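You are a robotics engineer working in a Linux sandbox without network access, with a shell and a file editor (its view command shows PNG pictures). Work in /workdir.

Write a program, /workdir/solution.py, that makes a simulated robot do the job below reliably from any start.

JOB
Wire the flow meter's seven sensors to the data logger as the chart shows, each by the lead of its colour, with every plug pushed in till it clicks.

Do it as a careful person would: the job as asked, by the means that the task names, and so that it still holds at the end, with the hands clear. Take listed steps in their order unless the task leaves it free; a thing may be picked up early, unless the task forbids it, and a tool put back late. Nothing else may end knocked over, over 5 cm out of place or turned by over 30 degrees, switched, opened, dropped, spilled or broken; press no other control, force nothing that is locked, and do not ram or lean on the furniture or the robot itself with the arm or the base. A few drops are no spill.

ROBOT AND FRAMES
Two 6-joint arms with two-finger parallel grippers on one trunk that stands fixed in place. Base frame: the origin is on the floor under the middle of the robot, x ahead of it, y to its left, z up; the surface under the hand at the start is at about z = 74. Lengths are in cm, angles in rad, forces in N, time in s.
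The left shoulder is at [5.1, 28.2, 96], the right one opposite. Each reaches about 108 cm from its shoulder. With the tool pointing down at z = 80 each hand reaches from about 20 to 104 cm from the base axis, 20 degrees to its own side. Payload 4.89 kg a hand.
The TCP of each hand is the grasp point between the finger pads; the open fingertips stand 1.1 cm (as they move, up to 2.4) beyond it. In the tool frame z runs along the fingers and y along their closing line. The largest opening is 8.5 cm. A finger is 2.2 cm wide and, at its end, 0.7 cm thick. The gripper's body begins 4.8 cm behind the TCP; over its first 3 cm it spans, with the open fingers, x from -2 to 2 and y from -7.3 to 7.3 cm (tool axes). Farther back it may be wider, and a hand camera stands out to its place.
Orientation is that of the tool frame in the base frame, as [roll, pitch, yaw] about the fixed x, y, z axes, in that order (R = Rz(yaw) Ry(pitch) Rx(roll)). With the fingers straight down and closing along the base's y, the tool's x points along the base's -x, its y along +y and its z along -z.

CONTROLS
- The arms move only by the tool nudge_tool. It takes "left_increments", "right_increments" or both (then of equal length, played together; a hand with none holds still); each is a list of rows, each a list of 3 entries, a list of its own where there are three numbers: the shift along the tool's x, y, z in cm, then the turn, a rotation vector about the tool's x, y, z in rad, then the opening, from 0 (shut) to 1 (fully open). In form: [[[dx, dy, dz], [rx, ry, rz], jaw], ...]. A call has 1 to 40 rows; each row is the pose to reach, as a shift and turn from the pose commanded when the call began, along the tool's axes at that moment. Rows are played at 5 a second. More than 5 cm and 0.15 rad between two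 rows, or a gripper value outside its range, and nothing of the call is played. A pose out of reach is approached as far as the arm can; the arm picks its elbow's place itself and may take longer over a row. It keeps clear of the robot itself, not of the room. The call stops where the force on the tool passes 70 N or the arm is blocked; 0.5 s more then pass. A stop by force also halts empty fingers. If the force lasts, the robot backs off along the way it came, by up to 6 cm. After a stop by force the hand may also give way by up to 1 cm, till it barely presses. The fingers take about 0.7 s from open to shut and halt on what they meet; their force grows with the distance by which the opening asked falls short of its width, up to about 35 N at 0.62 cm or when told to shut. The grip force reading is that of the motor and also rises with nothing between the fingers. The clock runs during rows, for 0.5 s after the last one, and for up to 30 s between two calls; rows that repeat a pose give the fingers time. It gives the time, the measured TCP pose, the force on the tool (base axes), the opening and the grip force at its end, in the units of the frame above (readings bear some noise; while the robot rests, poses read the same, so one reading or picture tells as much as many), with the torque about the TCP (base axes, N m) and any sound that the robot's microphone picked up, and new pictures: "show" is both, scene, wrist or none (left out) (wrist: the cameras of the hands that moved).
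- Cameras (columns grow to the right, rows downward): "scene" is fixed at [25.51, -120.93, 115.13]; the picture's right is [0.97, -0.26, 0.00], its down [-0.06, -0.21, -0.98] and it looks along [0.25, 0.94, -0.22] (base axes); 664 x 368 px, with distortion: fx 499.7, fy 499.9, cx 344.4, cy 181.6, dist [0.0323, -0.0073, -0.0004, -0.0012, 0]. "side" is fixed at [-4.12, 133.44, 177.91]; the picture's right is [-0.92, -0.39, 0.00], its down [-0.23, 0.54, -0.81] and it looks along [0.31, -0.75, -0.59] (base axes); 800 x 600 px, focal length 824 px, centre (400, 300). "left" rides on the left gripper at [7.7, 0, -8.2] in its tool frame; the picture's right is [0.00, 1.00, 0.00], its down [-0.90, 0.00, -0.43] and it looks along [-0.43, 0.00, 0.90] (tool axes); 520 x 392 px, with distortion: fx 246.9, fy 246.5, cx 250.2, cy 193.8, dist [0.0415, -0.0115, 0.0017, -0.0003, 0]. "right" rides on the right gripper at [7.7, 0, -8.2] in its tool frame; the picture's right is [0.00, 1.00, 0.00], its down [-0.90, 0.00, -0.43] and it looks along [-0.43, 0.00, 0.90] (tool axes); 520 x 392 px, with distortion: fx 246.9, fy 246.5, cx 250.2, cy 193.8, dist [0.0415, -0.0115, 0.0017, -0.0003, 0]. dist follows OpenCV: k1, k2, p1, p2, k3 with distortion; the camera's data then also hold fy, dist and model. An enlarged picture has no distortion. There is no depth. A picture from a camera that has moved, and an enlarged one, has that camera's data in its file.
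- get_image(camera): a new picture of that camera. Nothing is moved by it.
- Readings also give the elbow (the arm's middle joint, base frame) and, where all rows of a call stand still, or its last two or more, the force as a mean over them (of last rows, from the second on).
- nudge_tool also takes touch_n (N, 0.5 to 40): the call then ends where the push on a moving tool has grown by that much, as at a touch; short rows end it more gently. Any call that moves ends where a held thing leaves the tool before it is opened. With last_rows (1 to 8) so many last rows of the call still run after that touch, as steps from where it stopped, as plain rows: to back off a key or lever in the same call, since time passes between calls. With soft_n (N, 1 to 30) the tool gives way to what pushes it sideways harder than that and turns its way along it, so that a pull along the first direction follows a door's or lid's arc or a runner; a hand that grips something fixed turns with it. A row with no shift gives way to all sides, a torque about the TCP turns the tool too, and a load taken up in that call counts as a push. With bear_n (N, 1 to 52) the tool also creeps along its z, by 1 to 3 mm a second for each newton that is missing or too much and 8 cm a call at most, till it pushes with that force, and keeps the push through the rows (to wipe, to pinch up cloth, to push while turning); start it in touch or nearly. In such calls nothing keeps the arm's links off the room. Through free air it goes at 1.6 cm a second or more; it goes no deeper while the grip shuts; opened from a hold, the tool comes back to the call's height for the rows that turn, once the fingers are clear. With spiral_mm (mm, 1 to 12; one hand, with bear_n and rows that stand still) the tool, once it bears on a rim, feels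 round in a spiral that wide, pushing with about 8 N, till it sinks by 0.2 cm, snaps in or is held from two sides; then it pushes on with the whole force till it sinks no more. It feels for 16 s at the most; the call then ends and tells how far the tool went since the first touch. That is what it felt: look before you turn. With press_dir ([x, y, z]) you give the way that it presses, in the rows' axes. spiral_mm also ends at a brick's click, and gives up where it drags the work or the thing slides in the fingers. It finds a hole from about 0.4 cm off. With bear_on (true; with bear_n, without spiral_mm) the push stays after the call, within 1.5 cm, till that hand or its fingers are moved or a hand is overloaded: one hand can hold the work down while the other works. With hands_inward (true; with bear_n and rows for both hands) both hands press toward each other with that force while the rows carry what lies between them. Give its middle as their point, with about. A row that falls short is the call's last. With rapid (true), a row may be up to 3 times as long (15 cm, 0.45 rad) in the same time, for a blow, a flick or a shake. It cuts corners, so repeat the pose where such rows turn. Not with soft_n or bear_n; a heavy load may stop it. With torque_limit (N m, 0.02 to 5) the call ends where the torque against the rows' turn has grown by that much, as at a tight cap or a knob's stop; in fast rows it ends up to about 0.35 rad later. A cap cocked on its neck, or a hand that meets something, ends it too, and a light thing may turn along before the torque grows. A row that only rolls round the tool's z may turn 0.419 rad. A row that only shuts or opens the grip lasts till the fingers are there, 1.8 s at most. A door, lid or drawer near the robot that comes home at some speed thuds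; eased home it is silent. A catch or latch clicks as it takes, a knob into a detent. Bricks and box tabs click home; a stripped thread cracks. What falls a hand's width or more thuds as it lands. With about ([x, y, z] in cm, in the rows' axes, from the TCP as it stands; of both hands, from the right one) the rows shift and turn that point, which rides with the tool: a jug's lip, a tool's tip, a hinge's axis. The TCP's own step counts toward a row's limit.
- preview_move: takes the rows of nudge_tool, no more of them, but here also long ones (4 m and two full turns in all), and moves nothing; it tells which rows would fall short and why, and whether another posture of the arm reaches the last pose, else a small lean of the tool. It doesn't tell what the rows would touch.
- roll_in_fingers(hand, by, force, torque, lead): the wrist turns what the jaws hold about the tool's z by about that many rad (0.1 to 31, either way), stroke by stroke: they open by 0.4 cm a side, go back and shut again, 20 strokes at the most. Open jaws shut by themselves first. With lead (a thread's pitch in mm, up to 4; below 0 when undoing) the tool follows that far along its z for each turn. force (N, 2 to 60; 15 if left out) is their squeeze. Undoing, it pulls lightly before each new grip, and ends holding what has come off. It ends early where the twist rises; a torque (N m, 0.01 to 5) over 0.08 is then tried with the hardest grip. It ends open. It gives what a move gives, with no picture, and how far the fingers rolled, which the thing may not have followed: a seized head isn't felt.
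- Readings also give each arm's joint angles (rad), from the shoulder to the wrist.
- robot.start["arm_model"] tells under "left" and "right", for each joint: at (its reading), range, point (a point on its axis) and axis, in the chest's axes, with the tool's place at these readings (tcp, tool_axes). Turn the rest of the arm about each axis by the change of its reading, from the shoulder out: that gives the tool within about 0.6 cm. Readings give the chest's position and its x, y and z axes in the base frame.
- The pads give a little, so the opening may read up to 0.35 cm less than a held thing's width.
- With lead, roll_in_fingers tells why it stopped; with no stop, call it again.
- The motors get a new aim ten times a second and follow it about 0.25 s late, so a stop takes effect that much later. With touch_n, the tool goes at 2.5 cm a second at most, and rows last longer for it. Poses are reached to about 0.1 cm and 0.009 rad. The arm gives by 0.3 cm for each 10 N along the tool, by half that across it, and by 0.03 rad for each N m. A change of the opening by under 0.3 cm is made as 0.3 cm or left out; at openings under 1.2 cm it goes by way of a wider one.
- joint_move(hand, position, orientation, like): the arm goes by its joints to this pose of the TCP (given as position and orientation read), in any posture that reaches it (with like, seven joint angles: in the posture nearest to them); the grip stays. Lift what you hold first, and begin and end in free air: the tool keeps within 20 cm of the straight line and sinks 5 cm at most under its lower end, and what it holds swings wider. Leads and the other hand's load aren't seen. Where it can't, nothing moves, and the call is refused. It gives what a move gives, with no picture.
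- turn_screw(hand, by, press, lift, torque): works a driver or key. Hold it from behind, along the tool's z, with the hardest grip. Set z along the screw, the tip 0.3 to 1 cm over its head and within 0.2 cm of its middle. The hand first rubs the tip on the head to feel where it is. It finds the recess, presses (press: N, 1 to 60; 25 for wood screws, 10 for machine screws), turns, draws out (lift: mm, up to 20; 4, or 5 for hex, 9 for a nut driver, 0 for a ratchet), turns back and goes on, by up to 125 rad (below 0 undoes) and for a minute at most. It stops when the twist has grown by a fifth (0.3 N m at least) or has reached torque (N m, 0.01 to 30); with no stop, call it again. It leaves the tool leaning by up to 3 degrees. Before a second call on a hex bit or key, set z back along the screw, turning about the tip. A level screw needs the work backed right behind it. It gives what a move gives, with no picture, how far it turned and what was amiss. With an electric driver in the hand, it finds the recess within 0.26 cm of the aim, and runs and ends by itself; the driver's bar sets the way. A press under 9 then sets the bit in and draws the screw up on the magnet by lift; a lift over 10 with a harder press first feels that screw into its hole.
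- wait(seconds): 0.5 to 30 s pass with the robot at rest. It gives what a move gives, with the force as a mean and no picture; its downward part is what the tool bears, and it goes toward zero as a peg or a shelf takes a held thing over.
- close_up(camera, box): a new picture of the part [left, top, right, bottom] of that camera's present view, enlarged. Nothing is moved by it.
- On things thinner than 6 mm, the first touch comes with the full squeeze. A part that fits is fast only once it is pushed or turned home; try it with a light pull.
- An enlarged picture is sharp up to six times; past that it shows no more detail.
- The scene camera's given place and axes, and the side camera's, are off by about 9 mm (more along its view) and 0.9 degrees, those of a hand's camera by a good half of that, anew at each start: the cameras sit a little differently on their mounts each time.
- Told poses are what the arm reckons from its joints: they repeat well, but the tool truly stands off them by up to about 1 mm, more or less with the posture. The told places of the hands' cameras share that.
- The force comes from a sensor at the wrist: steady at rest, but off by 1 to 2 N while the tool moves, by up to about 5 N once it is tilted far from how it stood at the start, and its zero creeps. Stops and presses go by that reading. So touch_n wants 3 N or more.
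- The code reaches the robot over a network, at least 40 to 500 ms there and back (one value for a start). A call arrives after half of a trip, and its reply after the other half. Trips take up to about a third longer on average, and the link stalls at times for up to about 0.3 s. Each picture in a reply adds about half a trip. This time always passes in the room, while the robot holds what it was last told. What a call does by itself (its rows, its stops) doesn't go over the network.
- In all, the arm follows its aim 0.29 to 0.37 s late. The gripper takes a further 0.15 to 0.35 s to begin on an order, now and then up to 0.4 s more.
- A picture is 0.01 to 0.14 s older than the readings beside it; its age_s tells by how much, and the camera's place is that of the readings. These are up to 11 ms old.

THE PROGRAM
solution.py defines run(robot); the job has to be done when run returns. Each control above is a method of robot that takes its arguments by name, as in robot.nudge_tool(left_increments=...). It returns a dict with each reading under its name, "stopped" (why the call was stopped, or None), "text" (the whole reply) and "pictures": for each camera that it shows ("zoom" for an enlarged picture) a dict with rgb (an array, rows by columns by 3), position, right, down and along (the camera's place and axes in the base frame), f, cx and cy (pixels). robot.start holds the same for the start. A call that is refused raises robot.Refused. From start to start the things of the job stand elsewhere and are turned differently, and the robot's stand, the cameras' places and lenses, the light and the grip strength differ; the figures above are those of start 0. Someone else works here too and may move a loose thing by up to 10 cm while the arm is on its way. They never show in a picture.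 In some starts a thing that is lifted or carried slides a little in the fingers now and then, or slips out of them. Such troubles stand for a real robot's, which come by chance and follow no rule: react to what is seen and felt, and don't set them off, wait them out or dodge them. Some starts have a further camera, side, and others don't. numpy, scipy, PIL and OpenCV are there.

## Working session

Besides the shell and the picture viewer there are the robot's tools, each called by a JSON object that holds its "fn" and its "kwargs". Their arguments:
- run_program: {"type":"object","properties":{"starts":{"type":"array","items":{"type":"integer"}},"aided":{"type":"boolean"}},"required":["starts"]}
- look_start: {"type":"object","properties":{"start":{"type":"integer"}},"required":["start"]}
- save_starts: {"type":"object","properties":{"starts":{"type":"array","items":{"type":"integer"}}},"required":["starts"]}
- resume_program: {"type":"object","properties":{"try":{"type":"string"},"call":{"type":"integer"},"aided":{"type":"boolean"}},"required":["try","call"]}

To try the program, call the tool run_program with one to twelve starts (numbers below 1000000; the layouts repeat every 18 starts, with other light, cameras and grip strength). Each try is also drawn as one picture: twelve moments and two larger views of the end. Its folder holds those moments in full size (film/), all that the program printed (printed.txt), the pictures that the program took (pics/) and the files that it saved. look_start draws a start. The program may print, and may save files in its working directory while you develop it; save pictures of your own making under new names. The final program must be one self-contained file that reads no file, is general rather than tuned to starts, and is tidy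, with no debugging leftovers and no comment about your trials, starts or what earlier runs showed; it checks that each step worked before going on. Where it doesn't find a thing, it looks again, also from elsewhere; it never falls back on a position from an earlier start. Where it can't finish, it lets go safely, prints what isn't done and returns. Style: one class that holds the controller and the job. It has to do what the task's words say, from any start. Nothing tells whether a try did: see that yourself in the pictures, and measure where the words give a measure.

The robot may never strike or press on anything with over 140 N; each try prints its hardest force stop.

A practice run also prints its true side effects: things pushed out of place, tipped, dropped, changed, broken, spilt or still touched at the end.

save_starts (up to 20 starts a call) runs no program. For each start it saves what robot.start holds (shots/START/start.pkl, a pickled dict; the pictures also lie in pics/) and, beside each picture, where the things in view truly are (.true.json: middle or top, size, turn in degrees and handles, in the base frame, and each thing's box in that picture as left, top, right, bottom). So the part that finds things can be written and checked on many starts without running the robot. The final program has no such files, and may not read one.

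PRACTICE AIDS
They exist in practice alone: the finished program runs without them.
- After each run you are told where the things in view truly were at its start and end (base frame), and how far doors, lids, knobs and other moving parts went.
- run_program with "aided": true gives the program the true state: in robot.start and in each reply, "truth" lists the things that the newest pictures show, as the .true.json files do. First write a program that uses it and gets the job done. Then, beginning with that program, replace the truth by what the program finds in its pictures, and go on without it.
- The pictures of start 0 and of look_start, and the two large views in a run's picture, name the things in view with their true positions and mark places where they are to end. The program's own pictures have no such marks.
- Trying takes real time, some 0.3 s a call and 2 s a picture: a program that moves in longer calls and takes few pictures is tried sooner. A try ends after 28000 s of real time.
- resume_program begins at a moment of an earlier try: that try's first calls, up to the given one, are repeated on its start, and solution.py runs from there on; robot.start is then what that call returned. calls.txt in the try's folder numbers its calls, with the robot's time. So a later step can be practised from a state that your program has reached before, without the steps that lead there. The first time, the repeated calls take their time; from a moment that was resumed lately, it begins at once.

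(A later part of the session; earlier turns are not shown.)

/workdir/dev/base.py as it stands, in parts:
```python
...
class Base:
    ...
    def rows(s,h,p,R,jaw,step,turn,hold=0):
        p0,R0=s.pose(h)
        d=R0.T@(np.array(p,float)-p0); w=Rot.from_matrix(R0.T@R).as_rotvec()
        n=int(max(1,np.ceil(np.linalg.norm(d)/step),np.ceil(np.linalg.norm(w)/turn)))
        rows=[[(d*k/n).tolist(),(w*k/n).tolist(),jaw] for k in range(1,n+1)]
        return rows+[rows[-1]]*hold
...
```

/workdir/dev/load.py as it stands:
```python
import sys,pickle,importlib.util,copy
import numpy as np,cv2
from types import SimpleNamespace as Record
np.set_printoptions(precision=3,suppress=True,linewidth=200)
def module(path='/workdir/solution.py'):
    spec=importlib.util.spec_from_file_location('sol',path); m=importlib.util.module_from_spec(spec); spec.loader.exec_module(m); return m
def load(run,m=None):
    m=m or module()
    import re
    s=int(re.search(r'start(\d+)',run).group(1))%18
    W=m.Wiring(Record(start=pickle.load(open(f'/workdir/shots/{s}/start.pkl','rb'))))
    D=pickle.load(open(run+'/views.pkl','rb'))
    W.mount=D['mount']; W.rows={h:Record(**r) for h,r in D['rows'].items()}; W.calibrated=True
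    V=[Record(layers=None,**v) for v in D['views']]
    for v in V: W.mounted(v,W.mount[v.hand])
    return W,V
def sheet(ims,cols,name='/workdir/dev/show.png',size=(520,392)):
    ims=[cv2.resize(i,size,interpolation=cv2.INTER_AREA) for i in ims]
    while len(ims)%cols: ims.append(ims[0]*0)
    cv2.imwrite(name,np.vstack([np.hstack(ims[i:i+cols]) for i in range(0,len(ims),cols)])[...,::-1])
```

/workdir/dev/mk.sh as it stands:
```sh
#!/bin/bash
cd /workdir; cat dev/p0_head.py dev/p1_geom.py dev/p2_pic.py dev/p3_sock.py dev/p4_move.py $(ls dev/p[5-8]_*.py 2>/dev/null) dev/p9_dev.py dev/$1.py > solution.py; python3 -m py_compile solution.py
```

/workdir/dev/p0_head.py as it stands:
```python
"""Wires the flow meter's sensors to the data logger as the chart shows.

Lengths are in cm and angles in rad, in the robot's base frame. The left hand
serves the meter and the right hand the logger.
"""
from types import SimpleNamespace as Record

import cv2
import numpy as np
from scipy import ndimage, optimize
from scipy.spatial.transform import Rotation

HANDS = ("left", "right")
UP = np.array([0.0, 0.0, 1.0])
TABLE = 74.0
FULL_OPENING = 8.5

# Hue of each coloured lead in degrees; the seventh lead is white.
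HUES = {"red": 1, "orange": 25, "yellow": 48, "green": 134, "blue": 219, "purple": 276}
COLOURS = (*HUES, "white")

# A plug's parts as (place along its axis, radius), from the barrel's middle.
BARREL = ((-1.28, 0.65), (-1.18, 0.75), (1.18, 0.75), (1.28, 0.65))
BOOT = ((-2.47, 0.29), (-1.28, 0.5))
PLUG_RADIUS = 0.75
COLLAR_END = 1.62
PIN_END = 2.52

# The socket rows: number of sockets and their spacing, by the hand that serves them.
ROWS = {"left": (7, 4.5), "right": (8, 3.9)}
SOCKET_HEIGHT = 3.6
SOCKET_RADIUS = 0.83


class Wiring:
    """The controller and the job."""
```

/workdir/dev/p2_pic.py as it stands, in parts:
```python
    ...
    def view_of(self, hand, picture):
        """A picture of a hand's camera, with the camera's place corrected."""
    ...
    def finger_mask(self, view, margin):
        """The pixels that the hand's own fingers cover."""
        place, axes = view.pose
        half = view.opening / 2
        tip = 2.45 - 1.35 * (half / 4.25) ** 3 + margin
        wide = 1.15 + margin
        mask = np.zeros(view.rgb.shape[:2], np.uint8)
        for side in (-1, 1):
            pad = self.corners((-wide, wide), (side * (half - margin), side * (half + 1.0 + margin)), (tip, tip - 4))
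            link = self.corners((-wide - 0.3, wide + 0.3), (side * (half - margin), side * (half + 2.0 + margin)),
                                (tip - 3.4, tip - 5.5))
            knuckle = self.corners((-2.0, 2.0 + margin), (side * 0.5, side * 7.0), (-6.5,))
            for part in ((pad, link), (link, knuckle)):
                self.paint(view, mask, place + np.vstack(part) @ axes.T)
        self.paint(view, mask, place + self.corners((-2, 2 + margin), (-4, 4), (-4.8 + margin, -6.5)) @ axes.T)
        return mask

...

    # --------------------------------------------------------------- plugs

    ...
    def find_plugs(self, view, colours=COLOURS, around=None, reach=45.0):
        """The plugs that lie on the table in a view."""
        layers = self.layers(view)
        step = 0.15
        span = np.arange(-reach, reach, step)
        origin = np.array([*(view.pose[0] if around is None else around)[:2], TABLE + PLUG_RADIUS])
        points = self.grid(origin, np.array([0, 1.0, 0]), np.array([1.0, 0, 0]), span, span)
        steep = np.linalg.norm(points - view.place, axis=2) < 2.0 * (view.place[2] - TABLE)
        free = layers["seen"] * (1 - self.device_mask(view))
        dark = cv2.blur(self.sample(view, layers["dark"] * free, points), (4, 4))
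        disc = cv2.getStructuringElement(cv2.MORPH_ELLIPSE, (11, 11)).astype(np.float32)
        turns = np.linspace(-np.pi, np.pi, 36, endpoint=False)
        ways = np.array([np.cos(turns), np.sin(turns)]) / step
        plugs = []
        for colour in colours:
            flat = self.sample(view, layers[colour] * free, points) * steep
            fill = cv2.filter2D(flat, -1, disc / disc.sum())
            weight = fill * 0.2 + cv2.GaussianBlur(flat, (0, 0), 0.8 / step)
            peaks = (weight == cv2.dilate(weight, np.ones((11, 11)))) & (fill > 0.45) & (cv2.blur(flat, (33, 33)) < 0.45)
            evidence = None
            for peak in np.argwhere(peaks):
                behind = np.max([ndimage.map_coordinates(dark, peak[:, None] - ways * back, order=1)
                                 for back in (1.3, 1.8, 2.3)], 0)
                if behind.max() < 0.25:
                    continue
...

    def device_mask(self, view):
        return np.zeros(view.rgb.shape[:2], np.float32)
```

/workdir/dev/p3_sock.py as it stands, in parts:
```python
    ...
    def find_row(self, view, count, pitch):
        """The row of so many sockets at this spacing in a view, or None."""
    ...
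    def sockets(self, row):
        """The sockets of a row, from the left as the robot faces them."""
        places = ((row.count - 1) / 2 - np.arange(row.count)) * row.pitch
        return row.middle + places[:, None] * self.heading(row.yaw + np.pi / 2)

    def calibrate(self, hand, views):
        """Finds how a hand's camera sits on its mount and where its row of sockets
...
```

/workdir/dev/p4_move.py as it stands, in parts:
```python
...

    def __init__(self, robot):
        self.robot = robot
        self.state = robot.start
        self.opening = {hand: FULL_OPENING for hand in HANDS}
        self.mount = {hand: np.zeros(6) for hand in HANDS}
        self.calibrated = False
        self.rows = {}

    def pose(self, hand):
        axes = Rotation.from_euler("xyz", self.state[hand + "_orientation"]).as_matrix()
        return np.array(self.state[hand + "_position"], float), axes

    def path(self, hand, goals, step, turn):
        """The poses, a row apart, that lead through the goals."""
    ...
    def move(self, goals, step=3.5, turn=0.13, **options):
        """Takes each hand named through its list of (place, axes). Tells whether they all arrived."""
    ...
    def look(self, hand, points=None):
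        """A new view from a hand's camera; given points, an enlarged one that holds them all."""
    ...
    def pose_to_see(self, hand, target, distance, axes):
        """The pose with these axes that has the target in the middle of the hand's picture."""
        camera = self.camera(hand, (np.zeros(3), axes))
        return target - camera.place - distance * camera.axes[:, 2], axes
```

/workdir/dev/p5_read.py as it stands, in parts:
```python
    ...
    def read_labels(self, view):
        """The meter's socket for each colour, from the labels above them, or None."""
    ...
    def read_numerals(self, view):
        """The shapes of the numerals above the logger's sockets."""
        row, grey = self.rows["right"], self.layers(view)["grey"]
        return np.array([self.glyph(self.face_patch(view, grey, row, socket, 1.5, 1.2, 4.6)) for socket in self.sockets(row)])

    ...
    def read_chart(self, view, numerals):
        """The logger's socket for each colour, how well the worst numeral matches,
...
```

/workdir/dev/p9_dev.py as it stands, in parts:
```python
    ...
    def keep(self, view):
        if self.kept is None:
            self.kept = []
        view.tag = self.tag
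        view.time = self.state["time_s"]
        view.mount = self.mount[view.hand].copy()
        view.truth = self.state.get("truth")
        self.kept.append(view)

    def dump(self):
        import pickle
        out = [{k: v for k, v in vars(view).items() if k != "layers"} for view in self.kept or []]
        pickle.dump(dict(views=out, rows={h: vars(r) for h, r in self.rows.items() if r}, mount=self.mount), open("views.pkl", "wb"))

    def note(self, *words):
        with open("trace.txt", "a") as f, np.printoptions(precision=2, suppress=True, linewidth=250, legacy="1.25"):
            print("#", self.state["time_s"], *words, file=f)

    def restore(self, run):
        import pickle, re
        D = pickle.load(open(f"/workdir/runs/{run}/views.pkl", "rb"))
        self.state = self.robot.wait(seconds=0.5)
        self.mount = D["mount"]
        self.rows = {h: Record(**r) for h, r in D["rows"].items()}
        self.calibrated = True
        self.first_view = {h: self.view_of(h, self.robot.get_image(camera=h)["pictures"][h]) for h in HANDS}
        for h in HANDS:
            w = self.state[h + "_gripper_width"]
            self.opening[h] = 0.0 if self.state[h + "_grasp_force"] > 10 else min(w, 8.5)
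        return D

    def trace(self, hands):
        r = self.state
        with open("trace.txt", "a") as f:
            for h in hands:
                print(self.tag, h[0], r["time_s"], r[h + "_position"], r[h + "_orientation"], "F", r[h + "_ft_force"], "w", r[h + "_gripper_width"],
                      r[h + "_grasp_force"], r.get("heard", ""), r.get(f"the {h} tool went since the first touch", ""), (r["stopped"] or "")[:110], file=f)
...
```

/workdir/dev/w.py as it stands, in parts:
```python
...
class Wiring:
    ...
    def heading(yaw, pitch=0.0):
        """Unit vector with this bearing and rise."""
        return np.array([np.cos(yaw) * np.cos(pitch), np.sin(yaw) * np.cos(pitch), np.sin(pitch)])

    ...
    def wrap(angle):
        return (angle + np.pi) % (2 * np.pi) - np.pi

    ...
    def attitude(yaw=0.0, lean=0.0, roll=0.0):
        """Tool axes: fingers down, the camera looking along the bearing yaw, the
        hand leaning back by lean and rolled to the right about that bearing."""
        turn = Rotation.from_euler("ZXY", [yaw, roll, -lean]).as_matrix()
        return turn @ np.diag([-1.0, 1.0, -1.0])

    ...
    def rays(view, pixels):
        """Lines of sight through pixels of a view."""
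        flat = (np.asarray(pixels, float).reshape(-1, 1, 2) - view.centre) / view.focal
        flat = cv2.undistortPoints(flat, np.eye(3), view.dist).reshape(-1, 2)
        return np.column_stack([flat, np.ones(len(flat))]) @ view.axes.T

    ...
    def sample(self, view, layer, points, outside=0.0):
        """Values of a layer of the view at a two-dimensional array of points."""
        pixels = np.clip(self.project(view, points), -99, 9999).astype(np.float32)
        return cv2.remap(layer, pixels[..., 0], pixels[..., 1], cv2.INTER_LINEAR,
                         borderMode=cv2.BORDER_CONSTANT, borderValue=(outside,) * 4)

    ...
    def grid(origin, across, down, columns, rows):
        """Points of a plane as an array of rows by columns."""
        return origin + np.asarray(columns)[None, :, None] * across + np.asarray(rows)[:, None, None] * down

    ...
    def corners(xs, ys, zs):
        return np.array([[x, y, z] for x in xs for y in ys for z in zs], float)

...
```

```bash
cd /workdir/dev; python3 - <<'E'
s=open('p0_head.py').read()
s=s.replace('''SOCKET_RADIUS = 0.83
''','''SOCKET_RADIUS = 0.83

# Boxes round each device, as (behind its face, left of its row's middle, above the table).
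BODIES = {
    "left": [((-0.5, -17, -1), (15, 17, 0.4)), ((0, -15.3, -1), (3.2, 15.3, 6.2)),
             ((2.4, -14, -1), (7, 14, 10)), ((5.5, -17.3, -1), (15, 17.3, 13.5))],
    "right": [((0, -16.3, -1), (10, 16.3, 8.5)), ((0, -18.3, -1), (10, 18.3, 0.6))],
}

# The hand leans back this far with a plug, so that its body clears the devices.
LEAN = 0.17
CARRY_HEIGHT = 6.3
''')
s=s.replace('''HANDS = ("left", "right")
''','''HANDS = ("left", "right")
OUTWARD = {"left": 1, "right": -1}
''')
open('p0_head.py','w').write(s)

s=open('p2_pic.py').read()
s=s.replace('''
    def device_mask(self, view):
        return np.zeros(view.rgb.shape[:2], np.float32)
''','')
s=s.replace('''        free = layers["seen"] * (1 - self.device_mask(view))
        dark = cv2.blur(self.sample(view, layers["dark"] * free, points), (4, 4))
''','''        free = self.sample(view, layers["seen"], points) * steep * self.in_sight(view, points)
        dark = cv2.blur(self.sample(view, layers["dark"], points) * free, (4, 4))
''')
s=s.replace('''            flat = self.sample(view, layers[colour] * free, points) * steep
''','''            flat = self.sample(view, layers[colour], points) * free
''')
s=s.replace('''        free = self.sample(view, layers["seen"], points) * steep * self.in_sight(view, points)''','''        free = np.float32(self.sample(view, layers["seen"], points) * steep * self.in_sight(view, points))''')
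s=s.replace("tip = 2.45 - 1.35 * (half / 4.25) ** 3 + margin","tip = self.finger_reach(view.opening) + margin")
open('p2_pic.py','w').write(s)

s=open('p4_move.py').read()
s=s.replace('''        self.rows = {}
''','''        self.rows = {}
        self.targets = {}
        self.seated = {hand: set() for hand in HANDS}
        self.first_view = {hand: self.view_of(hand, self.state["pictures"][hand]) for hand in HANDS}
''')
open('p4_move.py','w').write(s)
E
cat > p6_room.py <<'E'

    # ------------------------------------------------------- room to work

    def in_row(self, row, points):
        """Points as (behind a row's face, left of its middle, above the table)."""
        return (points - row.middle) @ Rotation.from_euler("z", row.yaw).as_matrix() + SOCKET_HEIGHT * UP

    def from_row(self, row, points):
        return row.middle + (np.asarray(points) - SOCKET_HEIGHT * UP) @ Rotation.from_euler("z", row.yaw).as_matrix().T

    def socket(self, hand, colour):
        return self.sockets(self.rows[hand])[self.targets[hand][colour]]

    def bodies(self):
        """The devices and the plugs in them, as (row, low corner, high corner)."""
        for hand, row in self.rows.items():
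            for low, high in BODIES[hand]:
                yield row, np.array(low), np.array(high)
            for colour in self.seated[hand]:
                mouth = self.in_row(row, self.socket(hand, colour))
                yield row, mouth - (4.2, 0.8, 0.8), mouth + (0, 0.8, 0.8)

    def in_sight(self, view, points):
        """Which of a grid of points no device or seated plug hides from a view."""
        coarse = points[::3, ::3]
        clear = np.ones(coarse.shape[:2], bool)
        for row, low, high in self.bodies():
            eye = self.in_row(row, view.place)
            way = self.in_row(row, coarse) - eye + 1e-9
            meets = np.array([(low - eye) / way, (high - eye) / way])
            clear &= meets.min(0).max(-1) > np.minimum(meets.max(0).min(-1), 1)
        return clear.repeat(3, 0).repeat(3, 1)[:points.shape[0], :points.shape[1]]

    @staticmethod
    def finger_reach(opening):
        """How far the fingertips stand beyond the TCP."""
        return 2.45 - 1.35 * (opening / FULL_OPENING) ** 3

    def clearance(self, pose, opening):
        """The gap between a hand at this pose and the devices with their plugs."""
        half = opening / 2
        heights = np.arange(0, 14.1, 0.5)
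        steps = (0, 3.6, 4.2, 6.5, 9, 11)
        wide = np.interp(heights, steps, (half + 0.7, half + 0.9, half + 2.05, min(half + 4.05, 7.3), min(6.1 + 0.3 * half, 7.3), 6.4))
        thick = np.interp(heights, steps, (1.1, 1.1, 1.4, 1.75, 2.0, 3.8))
        points = [self.corners((-x, 0, x), np.linspace(-y, y, 9), (self.finger_reach(opening) - z,))
                  for x, y, z in zip(thick, wide, heights)]
        points.append(self.corners(np.linspace(3, 10, 6), np.linspace(-3, 3, 5), (-6, -8.5, -11)))
        points = pose[0] + np.vstack(points) @ pose[1].T
        gaps = []
        for row, low, high in self.bodies():
            local = self.in_row(row, points)
            out = np.maximum(low - local, local - high)
            gaps.append((np.linalg.norm(np.maximum(out, 0), axis=1) + np.minimum(out.max(1), 0)).min())
        return min(gaps)

    def clutter_layer(self, view, colour):
        """How far each pixel shows something of another lead."""
        layers = self.layers(view)
        return np.clip(sum(layers[other] for other in COLOURS if other != colour), 0, 1) * layers["seen"]

    def clutter(self, view, layer, middle, yaw, reach):
        """How much of other leads lies in the way of the fingers beside a plug, from 0 to 1."""
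        foot = np.array([*middle[:2], TABLE + 0.3])
        side = np.arange(0.8, reach + 0.01, 0.1)
        points = self.grid(foot, self.heading(yaw), self.heading(yaw + np.pi / 2), np.arange(-1.3, 1.31, 0.2), np.r_[-side[::-1], side])
        return float(cv2.blur(self.sample(view, layer, points), (4, 3)).max())

    # ------------------------------------------------------ ways to grasp

    def grasp(self, kind, plug, turn=0.0, lean=0.0, roll=0.0, back=0.0, gap=0.1, opening=2.2, cost=0.0):
        """A grasp of a lying plug: the hand turned off the plug's bearing by turn and set
        back from its middle by back, the closed fingertips a gap above the table."""
        yaw = self.wrap(plug.yaw + turn)
        axes = self.attitude(yaw, lean, roll)
        tip = plug.middle - back * self.heading(yaw)
        tip[2] = TABLE + gap + 1.1 * abs(np.sin(lean)) + (opening / 2 + 0.7) * abs(np.sin(roll))
        pose = tip - self.finger_reach(0) * axes[:, 2], axes
        return Record(kind=kind, pose=pose, yaw=yaw, lean=lean, opening=opening, cost=cost + 3 * max(0, abs(yaw) - 2.0))

    def best_grasp(self, plug, shunned=()):
        """The best way to take a plug, or None. A full grasp of the barrel serves to push
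        it home; one with the fingertips above the other leads, or one by its two ends
        beside a device, serves to shift it."""
        layer = self.clutter_layer(plug.view, plug.colour)
        clutter = self.clutter(plug.view, layer, plug.middle, plug.yaw, 1.85)
        grasps = [self.grasp("full", plug, lean=LEAN, roll=roll, cost=3 * abs(roll) + 6 * clutter) for roll in (0, -0.14, 0.14)]
        grasps += [self.grasp("shallow", plug, turn, gap=0.45, cost=2.5) for turn in (0, np.pi)]
        grasps += [self.grasp("ends", plug, turn + skew, lean, back=back, gap=0.55, opening=5.0, cost=4 + 3 * abs(skew) + lean + back)
                   for turn in (-np.pi / 2, np.pi / 2) for skew in (0, -0.15, 0.15, -0.3, 0.3)
                   for lean in (0.1, 0.25) for back in (0, 0.3, 0.6, 0.85)]
        for grasp in sorted(grasps, key=lambda g: g.cost + 5 * shunned.count(g.kind)):
            if self.clearance(grasp.pose, grasp.opening) > (0.12 if grasp.kind == "ends" else 0.3):
                return grasp
        return None

    def covers(self, hand, colour, middle):
        """Whether a lead seated on this side would come to lie over a plug at middle."""
        row = self.rows[hand]
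        behind, left, _ = self.in_row(row, middle) - self.in_row(row, self.socket(hand, colour))
        return behind > -22 and left * OUTWARD[hand] < (6.5 if behind > -9 else 3.0)

    def free_spot(self, hand, plug, view, before):
        """A clear place near a plug to lay it down, as its middle and bearing, out of
        the way of the leads that are to be seated before it."""
        row, side = self.rows[hand], OUTWARD[hand]
        layer = self.clutter_layer(view, plug.colour)
        layer = np.maximum(layer, 0.5 * (1 - self.layers(view)["seen"]))
        yaw = side * np.clip(abs(plug.yaw), 1.3, 1.8)
        left = self.in_row(row, plug.middle)[1]
        spots = self.from_row(row, self.corners(np.arange(-19, -5.9, 0.5), left + side * np.arange(-8, 14.1), (PLUG_RADIUS,)))

        def cost(spot):
            patch = self.grid(spot - 0.45 * UP, self.heading(yaw), self.heading(yaw + np.pi / 2), np.arange(-2.4, 2.7, 0.25), np.arange(-3, 3.1, 0.2))
            weight = np.interp(np.abs(np.arange(-3, 3.1, 0.2)), (2.0, 3.0), (1.0, 0.1))[:, None]
            crowd = (self.sample(view, layer, patch, 0.5) * weight).mean()
            return 100 * crowd + 0.1 * np.linalg.norm(spot - plug.middle) + 3 * sum(self.covers(hand, c, spot) for c in before)

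        for spot in sorted(spots, key=cost):
            if self.clearance(self.grasp("full", Record(middle=spot, yaw=yaw), lean=LEAN).pose, 2.2) > 1.0:
                return spot, yaw
        return self.from_row(row, (-14, left, PLUG_RADIUS)), yaw
E
cat > p7_work.py <<'E'

    # ------------------------------------------------------- handling plugs

    def set_jaws(self, hand, opening):
        self.opening[hand] = opening
        self.move({hand: [self.pose(hand)]})

    def width(self, hand):
        return self.state[hand + "_gripper_width"]

    def raised(self, pose, height):
        """A pose moved up or down till the closed fingertips are this high above the table."""
        place, axes = pose
        return place + (TABLE + height - (place + self.finger_reach(0) * axes[:, 2])[2]) * UP, axes

    def travel(self, hand, pose, opening):
        """Takes an empty hand to a pose by a way that clears the devices."""
        start = self.pose(hand)
        self.opening[hand] = opening
        for height in (0, 9, 15):
            ends = [max(end, self.raised(end, height), key=lambda p: p[0][2]) for end in (start, pose)]
            route = [*ends, pose] if height else [pose]
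            if min(self.clearance(step, opening) for step in self.path(hand, route, 2.0, 0.2)[:-1] or [pose]) > 1.0:
                break
        return self.move({hand: route})

    def overview(self, hand, shift=(0.0, 0.0)):
        """A view of the table before a hand's device."""
        row = self.rows[hand]
        place = self.from_row(row, (-12 + shift[0], OUTWARD[hand] * (10 + shift[1]), 21))
        self.tag = "over"  # DEV
        self.travel(hand, (place, self.attitude(row.yaw, -0.1)), FULL_OPENING)
        return self.look(hand)

    def loose_plugs(self, hand, view, colours):
        """Of each colour, the plug in a view that lies farthest to the hand's side."""
        plugs = {}
        middle = np.mean([row.middle for row in self.rows.values()], 0)
        for plug in sorted(self.find_plugs(view, colours), key=lambda p: OUTWARD[hand] * p.middle[1]):
            own_end = OUTWARD[hand] * (plug.middle[1] - middle[1] + 10 * np.sin(plug.yaw)) > 0
            if own_end or any(plug.colour in seated for seated in self.seated.values()):
                plugs[plug.colour] = plug
        return plugs

    def hover(self, hand, plug, shunned):
        """Brings the hand over a plug and sees it afresh. Gives the plug and the grasp, or None."""
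        self.tag = "hover"  # DEV
        grasp = self.best_grasp(plug, shunned)
        for _ in range(3):
            if grasp is None or not self.travel(hand, self.raised(grasp.pose, 6.0), grasp.opening):
                return None
            seen = self.find_plugs(self.look(hand), [plug.colour], plug.middle, 14.0)
            if not seen:
                return None
            plug = min(seen, key=lambda p: np.linalg.norm(p.middle - plug.middle))
            planned, grasp = grasp, self.best_grasp(plug, shunned)
            if grasp and np.linalg.norm(grasp.pose[0] - planned.pose[0]) < 1.5 and abs(self.wrap(grasp.yaw - planned.yaw)) < 0.4:
                return plug, grasp
        return None

    def pick(self, hand, plug, grasp):
        """Grasps a plug from above it. Gives how it lies in the hand, or None."""
        self.tag = "pick"  # DEV
        self.opening[hand] = grasp.opening
        self.move({hand: [self.raised(grasp.pose, 3.0)]}, step=1.0)
        self.move({hand: [grasp.pose]}, step=0.3, touch_n=4)
        short = self.pose(hand)[0][2] - grasp.pose[0][2]
        if short < 0.6:
            self.set_jaws(hand, 0.0)
            place, axes = self.pose(hand)
            if 2.2 < self.width(hand) < 5.2 if grasp.kind == "ends" else 1.1 < self.width(hand) < 2.0:
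                middle, axis = (plug.middle - place) @ axes, self.heading(plug.yaw) @ axes
                if grasp.kind != "ends":
                    middle[1] = axis[1] = 0.0
                return Record(colour=plug.colour, middle=middle, axis=axis / np.linalg.norm(axis), grasp=grasp, width=self.width(hand),
                              yaw=plug.yaw, firm=grasp.kind == "full" and short < 0.3 and self.width(hand) < 1.55)
        self.let_go(hand, grasp.opening)
        return None

    def let_go(self, hand, opening):
        """Opens the fingers and draws them up."""
        self.set_jaws(hand, max(opening, self.width(hand) + 0.7) if self.opening[hand] == 0 else opening)
        place, axes = self.pose(hand)
        self.move({hand: [self.raised((place - 1.5 * axes[:, 2], axes), 7.0)]}, step=1.2)

    def holds(self, hand, held):
        return abs(self.width(hand) - held.width) < (1.0 if held.grasp.kind == "ends" else 0.45)

    def holding_pose(self, held, middle, yaw):
        """The pose that has the held plug level, with this middle and bearing."""
        if held.grasp.kind == "ends":
            axes = self.attitude(held.grasp.yaw + yaw - held.yaw, held.grasp.lean)
        else:
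            forward = held.axis[0] < 0
            axes = self.attitude(yaw if forward else yaw + np.pi, np.arcsin(held.axis[2]) * (-1 if forward else 1))
        return middle - axes @ held.middle, axes

    def carry(self, hand, held, goal, height):
        """Lifts a plug, draws it clear of the device and takes it over a goal pose."""
        row = self.rows[hand]
        place, axes = self.pose(hand)
        away = self.heading(row.yaw) * min(0.0, -7.0 - self.in_row(row, place)[0])
        route = [(place + 0.1 * away + 1.2 * UP, axes), self.raised((place + 0.4 * away, axes), height),
                 self.raised((place + away, axes), height), self.raised(goal, height)]
        self.tag = "carry"  # DEV
        return self.move({hand: route}, step=0.5, touch_n=12) and self.holds(hand, held)

    def lay_down(self, hand, held):
        """Lowers the held plug onto the table where it is, and lets go."""
        self.tag = "lay"  # DEV
        self.move({hand: [self.raised(self.pose(hand), 0.25 + 1.1 * np.sin(held.grasp.lean) if held.firm else 0.75)]}, step=0.4, touch_n=4)
        self.let_go(hand, held.grasp.opening)

    def look_in_hand(self, hand, held):
        place, axes = self.pose(hand)
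        return self.look(hand, place + (held.middle + self.corners((-3, 3), (-2, 2), (-1, 1))) @ axes.T)

    def seat(self, hand, held):
        """Takes a held plug to its socket and pushes it home. Tells whether it clicked."""
        row, socket = self.rows[hand], self.socket(hand, held.colour)
        inward = self.heading(row.yaw)

        def pose(gap):
            return self.holding_pose(held, socket - (PIN_END + gap) * inward, row.yaw)

        self.tag = "held0"; self.look_in_hand(hand, held)  # DEV
        if not self.carry(hand, held, pose(5.0), CARRY_HEIGHT):
            return False
        self.tag = "held1"; self.look_in_hand(hand, held)  # DEV
        self.move({hand: [pose(2.5), pose(1.0)]}, step=0.5, touch_n=8)
        self.tag = "held2"; self.look_in_hand(hand, held)  # DEV
        self.tag = "push"  # DEV
        self.move({hand: [pose(-0.9)]}, step=0.15, touch_n=4)
        clicked = bool(self.state.get("heard"))
        for force in (32, 50):
            if clicked or not self.holds(hand, held):
                break
            self.state = self.robot.nudge_tool(**{hand + "_increments": [[[0, 0, 0], [0, 0, 0], 0.0]] * 5}, bear_n=force,
                                               spiral_mm=5, press_dir=(inward @ self.pose(hand)[1]).tolist())
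            self.trace([hand])  # DEV
            clicked = "snap" in str(self.state.get("heard"))
            self.note("pushed", held.colour, self.in_row(row, self.pose(hand)[0] + self.pose(hand)[1] @ held.middle) - self.in_row(row, socket), clicked)  # DEV
        self.tag = "held3"; self.look_in_hand(hand, held)  # DEV
        if clicked:
            self.seated[hand].add(held.colour)
            self.let_go(hand, 2.3)
        else:
            self.move({hand: [pose(1.0), pose(7.0)]}, step=0.5)
        return clicked
E
cat > p8_job.py <<'E'

    # ------------------------------------------------------------- the job

    def park(self, hand):
        side = OUTWARD[hand]
        self.opening[hand] = FULL_OPENING
        place, axes = self.pose(hand)
        lifted = np.array([*place[:2], max(place[2], TABLE + 26)])
        return self.move({hand: [(lifted, axes), (np.array([38, 72 * side, 108]), self.attitude(0.5 * side))]}, step=4.8)

    def survey_row(self, hand, middle):
        """Finds a hand's row of sockets and the way its camera sits. Gives the views of the row, or None."""
        self.tag = "row"  # DEV
        for ahead, aside in ((-1, 20), (-9, 20), (-1, 32), (-1, 8), (-9, 32), (-9, 8)):
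            self.move({hand: [(np.array([middle[0] + ahead, middle[1] + aside * OUTWARD[hand], TABLE + 21]), self.attitude(0, 0.5))]})
            views = [self.look(hand)]
            row = self.find_row(views[0], *ROWS[hand])
            if row is None:
                continue
            self.rows[hand] = row
            self.tag = "cal"  # DEV
            for yaw, lean in ((0.6, 0.35), (0, 0.9), (-0.6, 0.35)):
                self.move({hand: [self.pose_to_see(hand, row.middle, 23, self.attitude(row.yaw + yaw, lean))]})
                views.append(self.look(hand))
            if self.calibrate(hand, views):
                return views
            del self.rows[hand]
            self.mount[hand] = np.zeros(6)
        return None

    def survey_chart(self, numerals):
        """The logger's socket for each colour, once two readings of the chart agree; or None."""
        hand, readings = "right", []
        self.tag = "chart"  # DEV
        for offset, yaw in (((0, 8, 28), 0), ((-5, 16, 28), 0), ((-5, 0, 28), 0), ((-10, 12, 30), 0.3)):
            self.move({hand: [(self.rows[hand].middle + offset, self.attitude(yaw, 0.88))]})
            view = self.look(hand)
            whole = self.read_chart(view, numerals)
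            if whole is None:
                continue
            near = self.read_chart(self.look(hand, view.place + 30 * self.rays(view, whole.bounds)), numerals)
            for reading in (whole, near):
                if reading and reading.plain and reading.match > 0.7:
                    if reading.sockets in readings:
                        return reading.sockets
                    readings.append(reading.sockets)
        return None

    def survey(self):
        """Finds both rows of sockets and which lead belongs in which. Tells whether all was found."""
        plugs = [plug for view in self.first_view.values() for plug in self.find_plugs(view)]
        middle = np.median([plug.middle - 32 * self.heading(plug.yaw) for plug in plugs], 0)
        self.park("left")
        views = self.survey_row("right", middle)
        if views is None:
            return False
        self.targets["right"] = self.survey_chart(self.read_numerals(views[0]))
        self.park("right")
        views = self.survey_row("left", middle)
        if views is None:
            return False
        self.targets["left"] = self.read_labels(views[2]) or self.read_labels(views[0])
        self.calibrated = True
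        return all(self.targets.values())

    def next_plug(self, hand, plugs, waiting, failures):
        """The plug to take next, and whether it may go straight to its socket."""
        def cost(plug):
            grasp = self.best_grasp(plug, failures[plug.colour])
            covered = [other for other in plugs.values() if other is not plug and self.covers(hand, plug.colour, other.middle)]
            return (grasp.cost if grasp else 50) + 6 * len(covered) + 1.5 * waiting.index(plug.colour) + 2 * len(failures[plug.colour])

        plug = min(plugs.values(), key=cost)
        covered = [other for other in plugs.values() if other is not plug and self.covers(hand, plug.colour, other.middle)
                   and len(failures[other.colour]) < 2]
        return (covered[0], False) if covered else (plug, True)

    def serve(self, hand):
        """Seats all the plugs of a hand's side, from the inner sockets outward."""
        order = sorted(COLOURS, key=lambda colour: -OUTWARD[hand] * self.targets[hand][colour])
        failures = {colour: [] for colour in COLOURS}
        for _ in range(30):
            waiting = [colour for colour in order if colour not in self.seated[hand]]
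            if not waiting:
                break
            view = self.overview(hand)
            plugs = self.loose_plugs(hand, view, waiting)
            self.note("plugs", hand, [(c[0], self.in_row(self.rows[hand], p.middle)[:2].round(1).tolist(), round(p.yaw, 1)) for c, p in plugs.items()])  # DEV
            if not plugs:
                break
            plug, straight = self.next_plug(hand, plugs, waiting, failures)
            colour = plug.colour
            found = self.hover(hand, plug, failures[colour])
            self.note("take", colour, straight, found and (found[1].kind, round(found[1].cost, 2)))  # DEV
            if not found:
                failures[colour].append("unseen")
                continue
            plug, grasp = found
            spot = None
            if grasp.kind != "full" or not straight:
                spot = self.free_spot(hand, plug, view, waiting[:waiting.index(colour)])
            held = self.pick(hand, plug, grasp)
            if held is None:
                failures[colour].append(grasp.kind)
            elif held.firm and straight:
                if not self.seat(hand, held):
                    failures[colour].append("seat")
                    self.lay_down(hand, held)
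            else:
                spot = spot or self.free_spot(hand, plug, view, waiting[:waiting.index(colour)])
                self.note("shift", colour, self.in_row(self.rows[hand], spot[0]), held.width)  # DEV
                self.tag = "held0"; self.look_in_hand(hand, held)  # DEV
                if not self.carry(hand, held, self.holding_pose(held, *spot), 2.5):
                    failures[colour].append(grasp.kind)
                self.lay_down(hand, held)
            print(hand[0] + colour[0] + grasp.kind[0] + ("+" if colour in self.seated[hand] else "-"), end=" ")  # DEV
            self.dump()  # DEV
        self.overview(hand)  # DEV
        self.park(hand)
E
cat > x3.py <<'E'


def run(robot):
    job = Wiring(robot)
    try:
        if job.survey():
            for hand in HANDS:
                job.serve(hand)
    finally:
        job.dump()
E
python3 - <<'E'
s=open('p9_dev.py').read()
s=s.replace('''mount=self.mount), open''','''mount=self.mount, targets=self.targets), open''')
s=s.replace('''        view.truth = self.state.get("truth")
''','''        view.truth = self.state.get("truth")
        view.seated = {h: set(c) for h, c in self.seated.items()}
''')
s=s.replace('''        self.calibrated = True
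''','''        self.calibrated = True
        self.targets = D["targets"]
''')
s=s.replace('''    def __init__''','''    def __init__''')
open('p9_dev.py','w').write(s)
s=open('load.py').read()
s=s.replace("W.calibrated=True","W.calibrated=True; W.targets=D.get('targets',{})")
open('load.py','w').write(s)
E
./mk.sh x3; cat > t8.py <<'E'
from load import *
import time
for s in (1,3,5,8,9,10,11,13,14,16,17):
    W,V=load(f'/workdir/runs/006_start{s}')
    W.targets={'left':dict(zip('red yellow blue green white purple orange'.split(),range(7))),'right':dict(red=1,yellow=3,blue=0,green=5,white=2,purple=7,orange=4)}
    m=module()
    for v in V:
        if v.tag=='plugs':
            t=time.process_time()
            P=W.loose_plugs(v.hand,v,m.COLOURS); t1=time.process_time()
            G={c:W.best_grasp(p) for c,p in P.items()}; t2=time.process_time()
            order = sorted(m.COLOURS, key=lambda colour: -m.OUTWARD[v.hand] * W.targets[v.hand][colour])
            n=W.next_plug(v.hand,P,order,{c:[] for c in order})
            sp=W.free_spot(v.hand,n[0],v,[]); t3=time.process_time()
            print(s,v.hand[0],' '.join(f"{c[0]}:{W.in_row(W.rows[v.hand],P[c].middle)[0]:.1f}{g.kind[0] if g else 'X'}{g.cost if g else 0:.1f}" for c,g in G.items()),n[0].colour,n[1],f'{t1-t:.1f} {t2-t1:.1f} {t3-t2:.1f}')
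E
python3 t8.py
```

```text
1 r y:-0.8e4.8 w:-7.0f0.6 g:-14.0s2.5 b:-1.7e4.1 o:-9.1f1.0 p:-22.5f0.0 white True 0.6 0.0 0.1
1 l p:-18.5f2.3 o:-10.3s2.5 g:-14.7s2.5 w:-7.1f0.0 y:-2.6f1.4 orange True 0.5 0.0 0.1
3 r y:-0.8e5.1 p:-17.8s2.5 w:-5.9f0.4 g:-13.1f0.1 b:-2.1e4.1 r:-21.1s2.5 o:-9.1f0.0 white True 0.4 0.0 0.1
3 l o:-7.5f2.4 r:-19.9s2.5 b:-3.1e4.1 w:-5.0f0.0 g:-14.4f2.4 p:-18.6s2.5 y:-13.3f0.0 orange True 0.4 0.0 0.1
5 r y:-13.4s2.5 w:-7.4s2.5 p:-19.3s2.5 o:-9.6f0.0 g:-15.5s2.5 b:-1.9s2.5 r:-21.4f0.0 red True 0.4 0.0 0.1
5 l r:-23.1s2.5 g:-15.4s2.5 o:-9.5f0.2 p:-19.7s2.5 w:-6.8f0.0 y:-14.1f0.0 orange True 0.4 0.0 0.1
8 r p:-17.1s2.5 y:-12.9f1.5 w:-1.3e4.1 o:-9.6f0.0 g:-19.2f1.1 r:-15.0f0.8 b:-7.3f0.0 blue True 0.4 0.0 0.1
8 l b:-1.1e5.8 r:-21.0f2.0 g:-15.9s2.5 o:-9.5f0.7 w:-4.9f0.0 y:-12.9s2.5 p:-16.2f1.9 orange True 0.4 0.1 0.1
9 r y:-13.4s2.5 p:-17.5s2.5 w:-1.1e4.7 o:-9.3f0.0 b:-2.5e4.1 g:-14.5f1.2 r:-19.0f1.5 red True 0.5 0.0 0.1
9 l b:-4.6e4.1 r:-22.5f0.9 g:-14.3s2.5 o:-8.0f1.1 w:-3.5e4.1 p:-17.8f0.0 y:-10.8f0.0 orange True 0.4 0.0 0.1
10 r p:-17.7s2.5 y:-12.7f1.7 w:-1.8e4.1 r:-21.0f0.0 b:-3.6e4.1 g:-14.8f0.0 o:-8.3f0.7 red True 0.5 0.0 0.1
10 l o:-9.7f0.4 b:-1.3e5.0 g:-15.4f0.3 w:-3.0e4.1 y:-12.2f0.0 p:-21.9f0.0 orange True 0.3 0.0 0.1
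11 r y:-1.0e4.8 p:-18.2s2.5 w:-6.5s2.5 b:-3.5e4.1 o:-8.7s2.5 r:-21.5f0.2 g:-11.2f0.0 red True 0.6 0.0 0.1
11 l g:-15.4f0.7 r:-22.6f0.0 b:-2.0e4.1 o:-8.6s2.5 w:-6.7s2.5 p:-18.2f0.0 y:-5.6f0.0 purple True 0.5 0.0 0.1
13 r y:-1.7e5.5 p:-19.1s2.5 w:-7.6f0.0 o:-11.8s2.5 b:-3.6e4.1 g:-12.8f0.0 r:-21.1f0.0 red True 0.4 0.1 0.1
13 l r:-20.3s2.5 g:-15.1f0.3 b:-2.9e4.1 o:-9.2f0.7 p:-19.4f2.1 w:-4.7f0.4 y:-11.7f0.0 orange True 0.4 0.0 0.1
14 r y:-0.7e4.7 w:-4.3e4.1 p:-19.2f1.8 b:-1.8e4.1 r:-21.4f0.0 g:-16.1f0.0 o:11.7s2.5 red True 0.5 0.0 0.1
14 l o:-11.7f0.6 g:-14.5f2.4 r:-21.1s2.5 b:-3.2e4.1 w:-9.8f0.0 p:-19.6f1.0 y:-1.0f0.0 orange True 0.5 0.0 0.1
16 r y:-11.9s2.5 w:-6.7f0.9 g:-16.5s2.5 o:-11.3f0.0 r:-17.8f0.0 b:-4.5f0.0 blue True 0.4 0.0 0.1
16 l b:-1.3e5.8 g:-15.1s2.5 p:-18.6f1.7 w:-5.0f0.4 y:-10.7f0.0 purple True 0.4 0.0 0.1
17 r g:-2.6e4.2 w:-7.1f0.0 y:-12.5f2.5 p:-19.0f1.0 o:-9.7f0.0 r:-16.3f0.0 red True 0.4 0.0 0.1
17 l r:-20.1s2.5 o:-9.7s2.5 y:-13.5f1.6 w:-9.4f0.0 g:-2.5f0.2 orange True 0.4 0.0 0.1
```

```bash
cd /workdir/dev; cat > t9.py <<'E'
from load import *
m=module()
ims=[]
for s,h in ((1,'right'),(1,'left'),(5,'right'),(17,'left')):
    W,V=load(f'/workdir/runs/006_start{s}')
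    v=[v for v in V if v.tag=='plugs' and v.hand==h][0]
    l=W.layers(v)
    ims+=[v.rgb,np.uint8(255*np.dstack([np.clip(sum(l[c] for c in m.HUES),0,1),l['white'],l['dark']]))]
sheet(ims,2,size=(780,588))
E
python3 t9.py; python3 -c "
import cv2;i=cv2.imread('/workdir/dev/show.png');import numpy as np
cv2.imwrite('/workdir/dev/show.png',np.vstack([i[k*588:k*588+330] for k in range(4)]))"
```

```text
(no output)
```

View /workdir/dev/show.png

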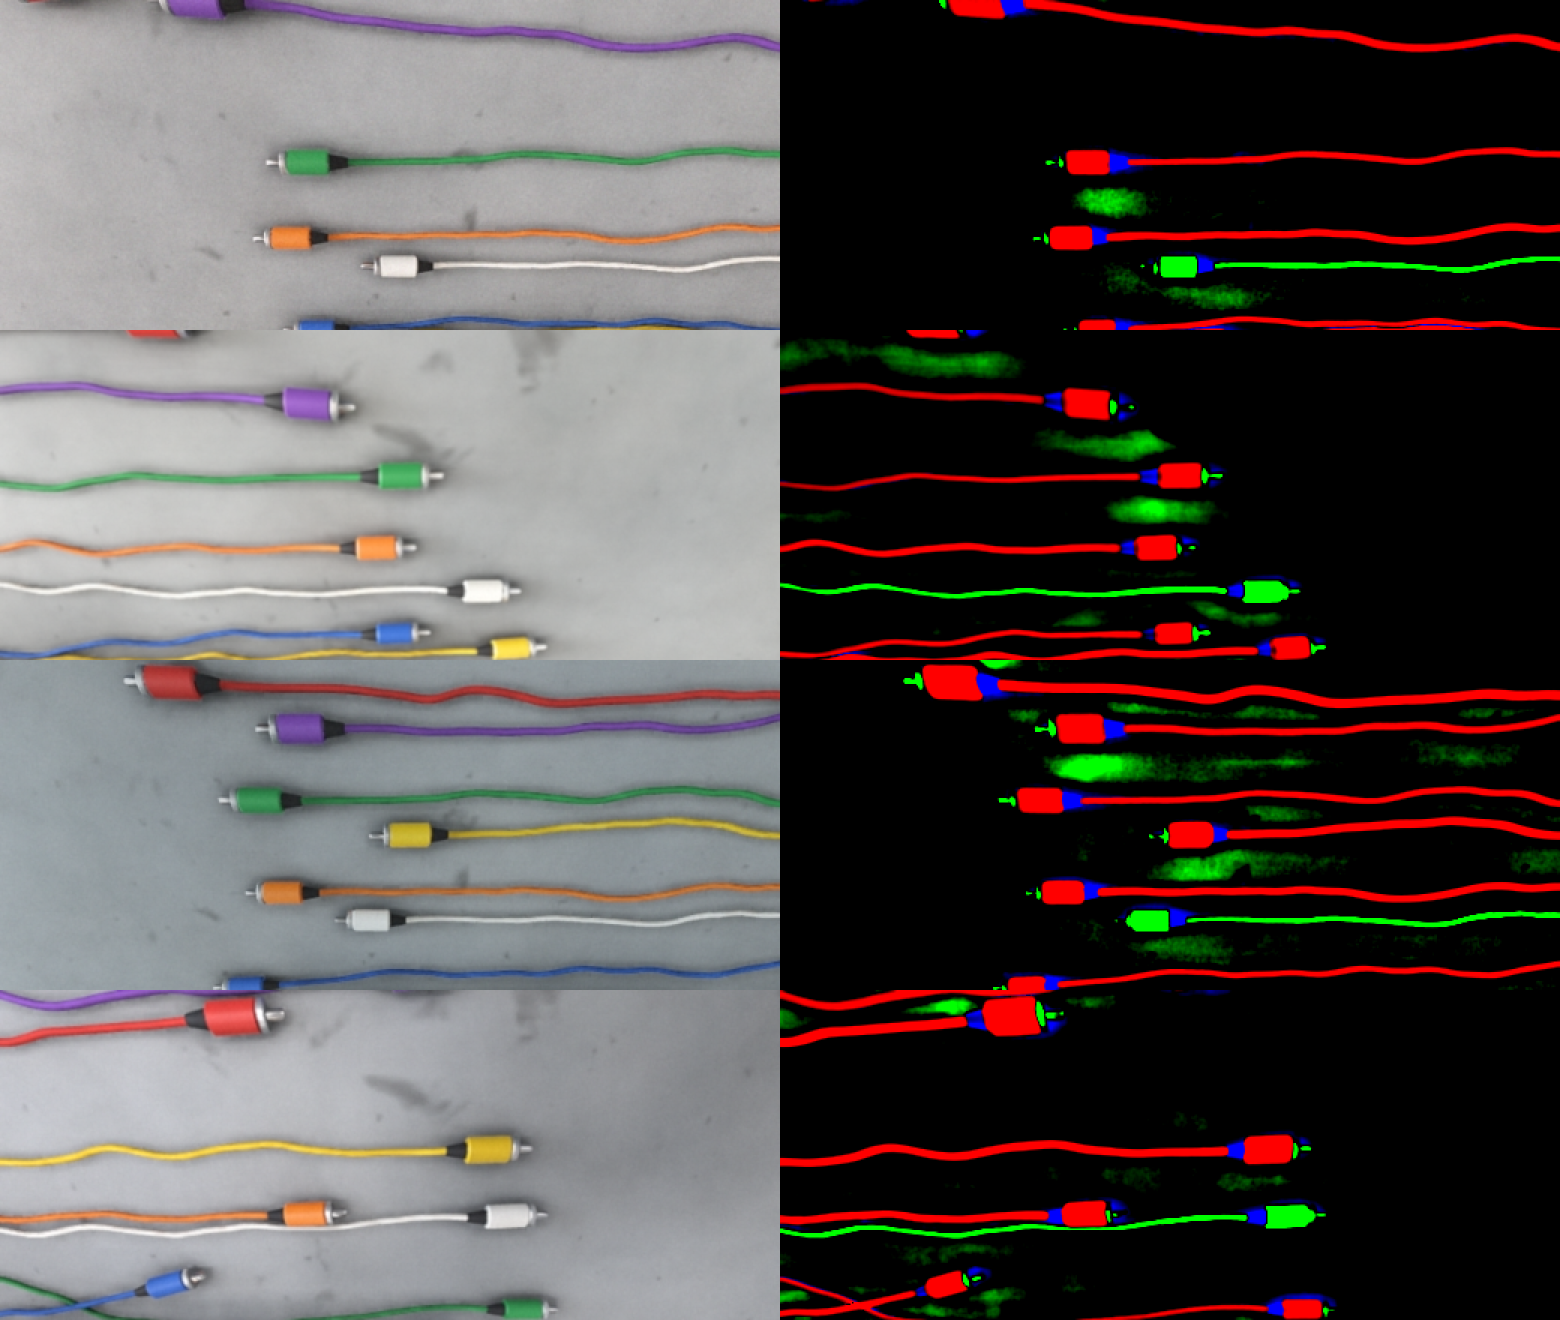

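```bash
cd /workdir/dev; python3 - <<'E'
s=open('p2_pic.py').read()
a=s.index('    @staticmethod\n    def ground_level'); b=s.index('    # --------------------------------------------------------------- plugs')
s=s[:a]+'''    @staticmethod
    def ground_level(grey, usable, scale):
        """The brightness of the plain surface round each pixel; scale is in pixels a cm."""
        size = tuple(max(8, int(side * min(1.0, 3.0 / scale))) for side in grey.shape[::-1])
        plain = cv2.resize(np.float32(usable), size, interpolation=cv2.INTER_AREA) > 0.9
        small = cv2.resize(grey, size, interpolation=cv2.INTER_AREA)
        unshaded = ndimage.binary_erosion(plain, np.ones((3, 3)), border_value=1)
        if unshaded.any():
            small = small[tuple(ndimage.distance_transform_edt(~unshaded, return_distances=False, return_indices=True))]
        level = ndimage.percentile_filter(small[::2, ::2], 65, 11, mode="nearest")
        return np.maximum(cv2.resize(level, grey.shape[::-1]), 0.1)

'''+s[b:]
open('p2_pic.py','w').write(s)
E
./mk.sh x3; python3 t9.py; python3 -c "
import cv2;i=cv2.imread('/workdir/dev/show.png');import numpy as np
cv2.imwrite('/workdir/dev/show.png',np.vstack([i[k*588:k*588+330,780:] for k in range(4)])[::2,::2])"; python3 t8.py | cut -c1-110
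```

```text
1 r y:-0.9e5.3 w:-7.0f0.4 g:-14.0f0.0 b:-1.7e4.2 o:-9.1f0.0 p:-22.5f0.0 white True 0.6 0.0 0.1
1 l p:-18.5f0.0 o:-10.3f0.0 b:-3.8e4.1 g:-14.7f0.0 w:-7.1f0.0 y:-2.6f0.0 orange True 0.5 0.0 0.1
3 r y:-0.8e5.1 p:-17.8f0.0 w:-6.0f0.4 g:-13.1f0.0 b:-2.1e4.1 r:-21.1f0.3 o:-9.1f0.0 red True 0.4 0.0 0.1
3 l o:-7.5f0.0 r:-19.9s2.5 b:-3.1e4.1 w:-5.1f0.0 g:-14.4f0.0 p:-18.6f0.0 y:-13.3f0.0 orange True 0.4 0.0 0.1
5 r y:-13.4f0.0 w:-7.4s2.5 p:-19.3f1.6 o:-9.6f0.0 g:-15.5f0.0 b:-2.0s2.5 r:-21.4f0.0 red True 0.4 0.0 0.1
5 l r:-22.9s2.5 b:-4.6f0.9 g:-15.4s2.5 o:-9.5f0.0 p:-19.7f2.2 w:-6.8f0.0 y:-14.1f0.0 orange True 0.3 0.0 0.1
8 r p:-17.1s2.5 y:-12.9f0.0 w:-1.1e4.2 o:-9.6f0.0 g:-19.2f0.0 r:-15.0f0.0 b:-7.3f0.0 blue True 0.4 0.0 0.1
8 l b:-1.1e6.0 r:-21.0f0.0 g:-15.9s2.5 o:-9.5f0.0 w:-4.9f0.0 y:-12.9f0.0 p:-16.2f0.0 orange True 0.3 0.1 0.1
9 r y:-13.4s2.5 p:-17.5s2.5 w:-1.2e4.7 o:-9.3f0.0 b:-2.5e4.1 g:-14.5f0.0 r:-19.0f0.0 red True 0.4 0.0 0.1
9 l b:-4.6e4.1 r:-23.2f0.7 g:-14.3f0.0 o:-8.0f0.0 w:-3.5e4.1 p:-17.8f0.0 y:-10.8f0.0 orange True 0.4 0.0 0.1
10 r p:-17.7f0.3 y:-12.7f0.0 w:-1.6e4.5 r:-21.0f0.0 b:-3.6e4.1 g:-14.8f0.0 o:-8.3f0.0 red True 0.4 0.0 0.1
10 l o:-9.7f0.0 b:-1.2e4.7 g:-15.4f0.0 w:-3.0e4.1 y:-12.2f0.0 p:-21.9f0.0 orange True 0.3 0.0 0.1
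11 r y:-1.0e4.8 p:-18.2f0.0 w:-6.6s2.5 b:-3.5e4.1 o:-8.7f0.0 r:-21.5f0.0 g:-11.2f0.0 red True 0.5 0.0 0.1
11 l g:-15.4f0.0 r:-23.7s2.5 b:-2.1e4.1 o:-8.6f1.8 w:-6.7s2.5 p:-18.2f0.0 y:-5.6f0.0 purple True 0.5 0.0 0.1
13 r y:-1.8e5.2 p:-19.1s2.5 w:-7.6f0.0 o:-11.8s2.5 b:-3.6e4.1 g:-12.8f0.0 r:-21.0f0.0 red True 0.4 0.0 0.1
13 l r:-20.3s2.5 g:-15.1f0.0 b:-2.9e4.1 o:-9.2f0.0 w:-4.7f0.4 p:-19.4f0.0 y:-11.7f0.0 orange True 0.4 0.0 0.1
14 r y:-0.7e5.1 w:-4.2e4.1 p:-19.2f0.0 b:-1.8e4.1 r:-21.4f0.0 g:-16.1f0.0 o:-6.8f0.0 red True 0.5 0.0 0.1
14 l o:-11.7f0.0 g:-14.5f0.0 r:-21.1s2.5 b:-3.2e4.1 w:-9.8f0.0 p:-19.6f0.0 y:-1.0f0.0 orange True 0.5 0.0 0.1
16 r y:-11.8s2.5 w:-6.7f2.1 g:-16.5s2.5 o:-11.4f0.0 r:-17.8f0.0 b:-4.5f0.0 blue True 0.4 0.0 0.1
16 l b:-1.3e5.8 o:-9.4s2.5 g:-15.1f0.0 p:-18.6f0.0 w:-5.0f0.4 y:-10.7f0.0 purple True 0.3 0.0 0.1
17 r g:-2.6e4.2 w:-7.1f0.0 y:-12.5f0.0 p:-19.0f0.0 o:-9.7f0.0 r:-16.3f0.0 red True 0.4 0.0 0.1
17 l b:-4.7f0.4 r:-20.1s2.5 o:-9.7s2.5 y:-13.5f0.0 w:-9.4f0.0 g:-2.5f0.0 orange True 0.3 0.0 0.1
```

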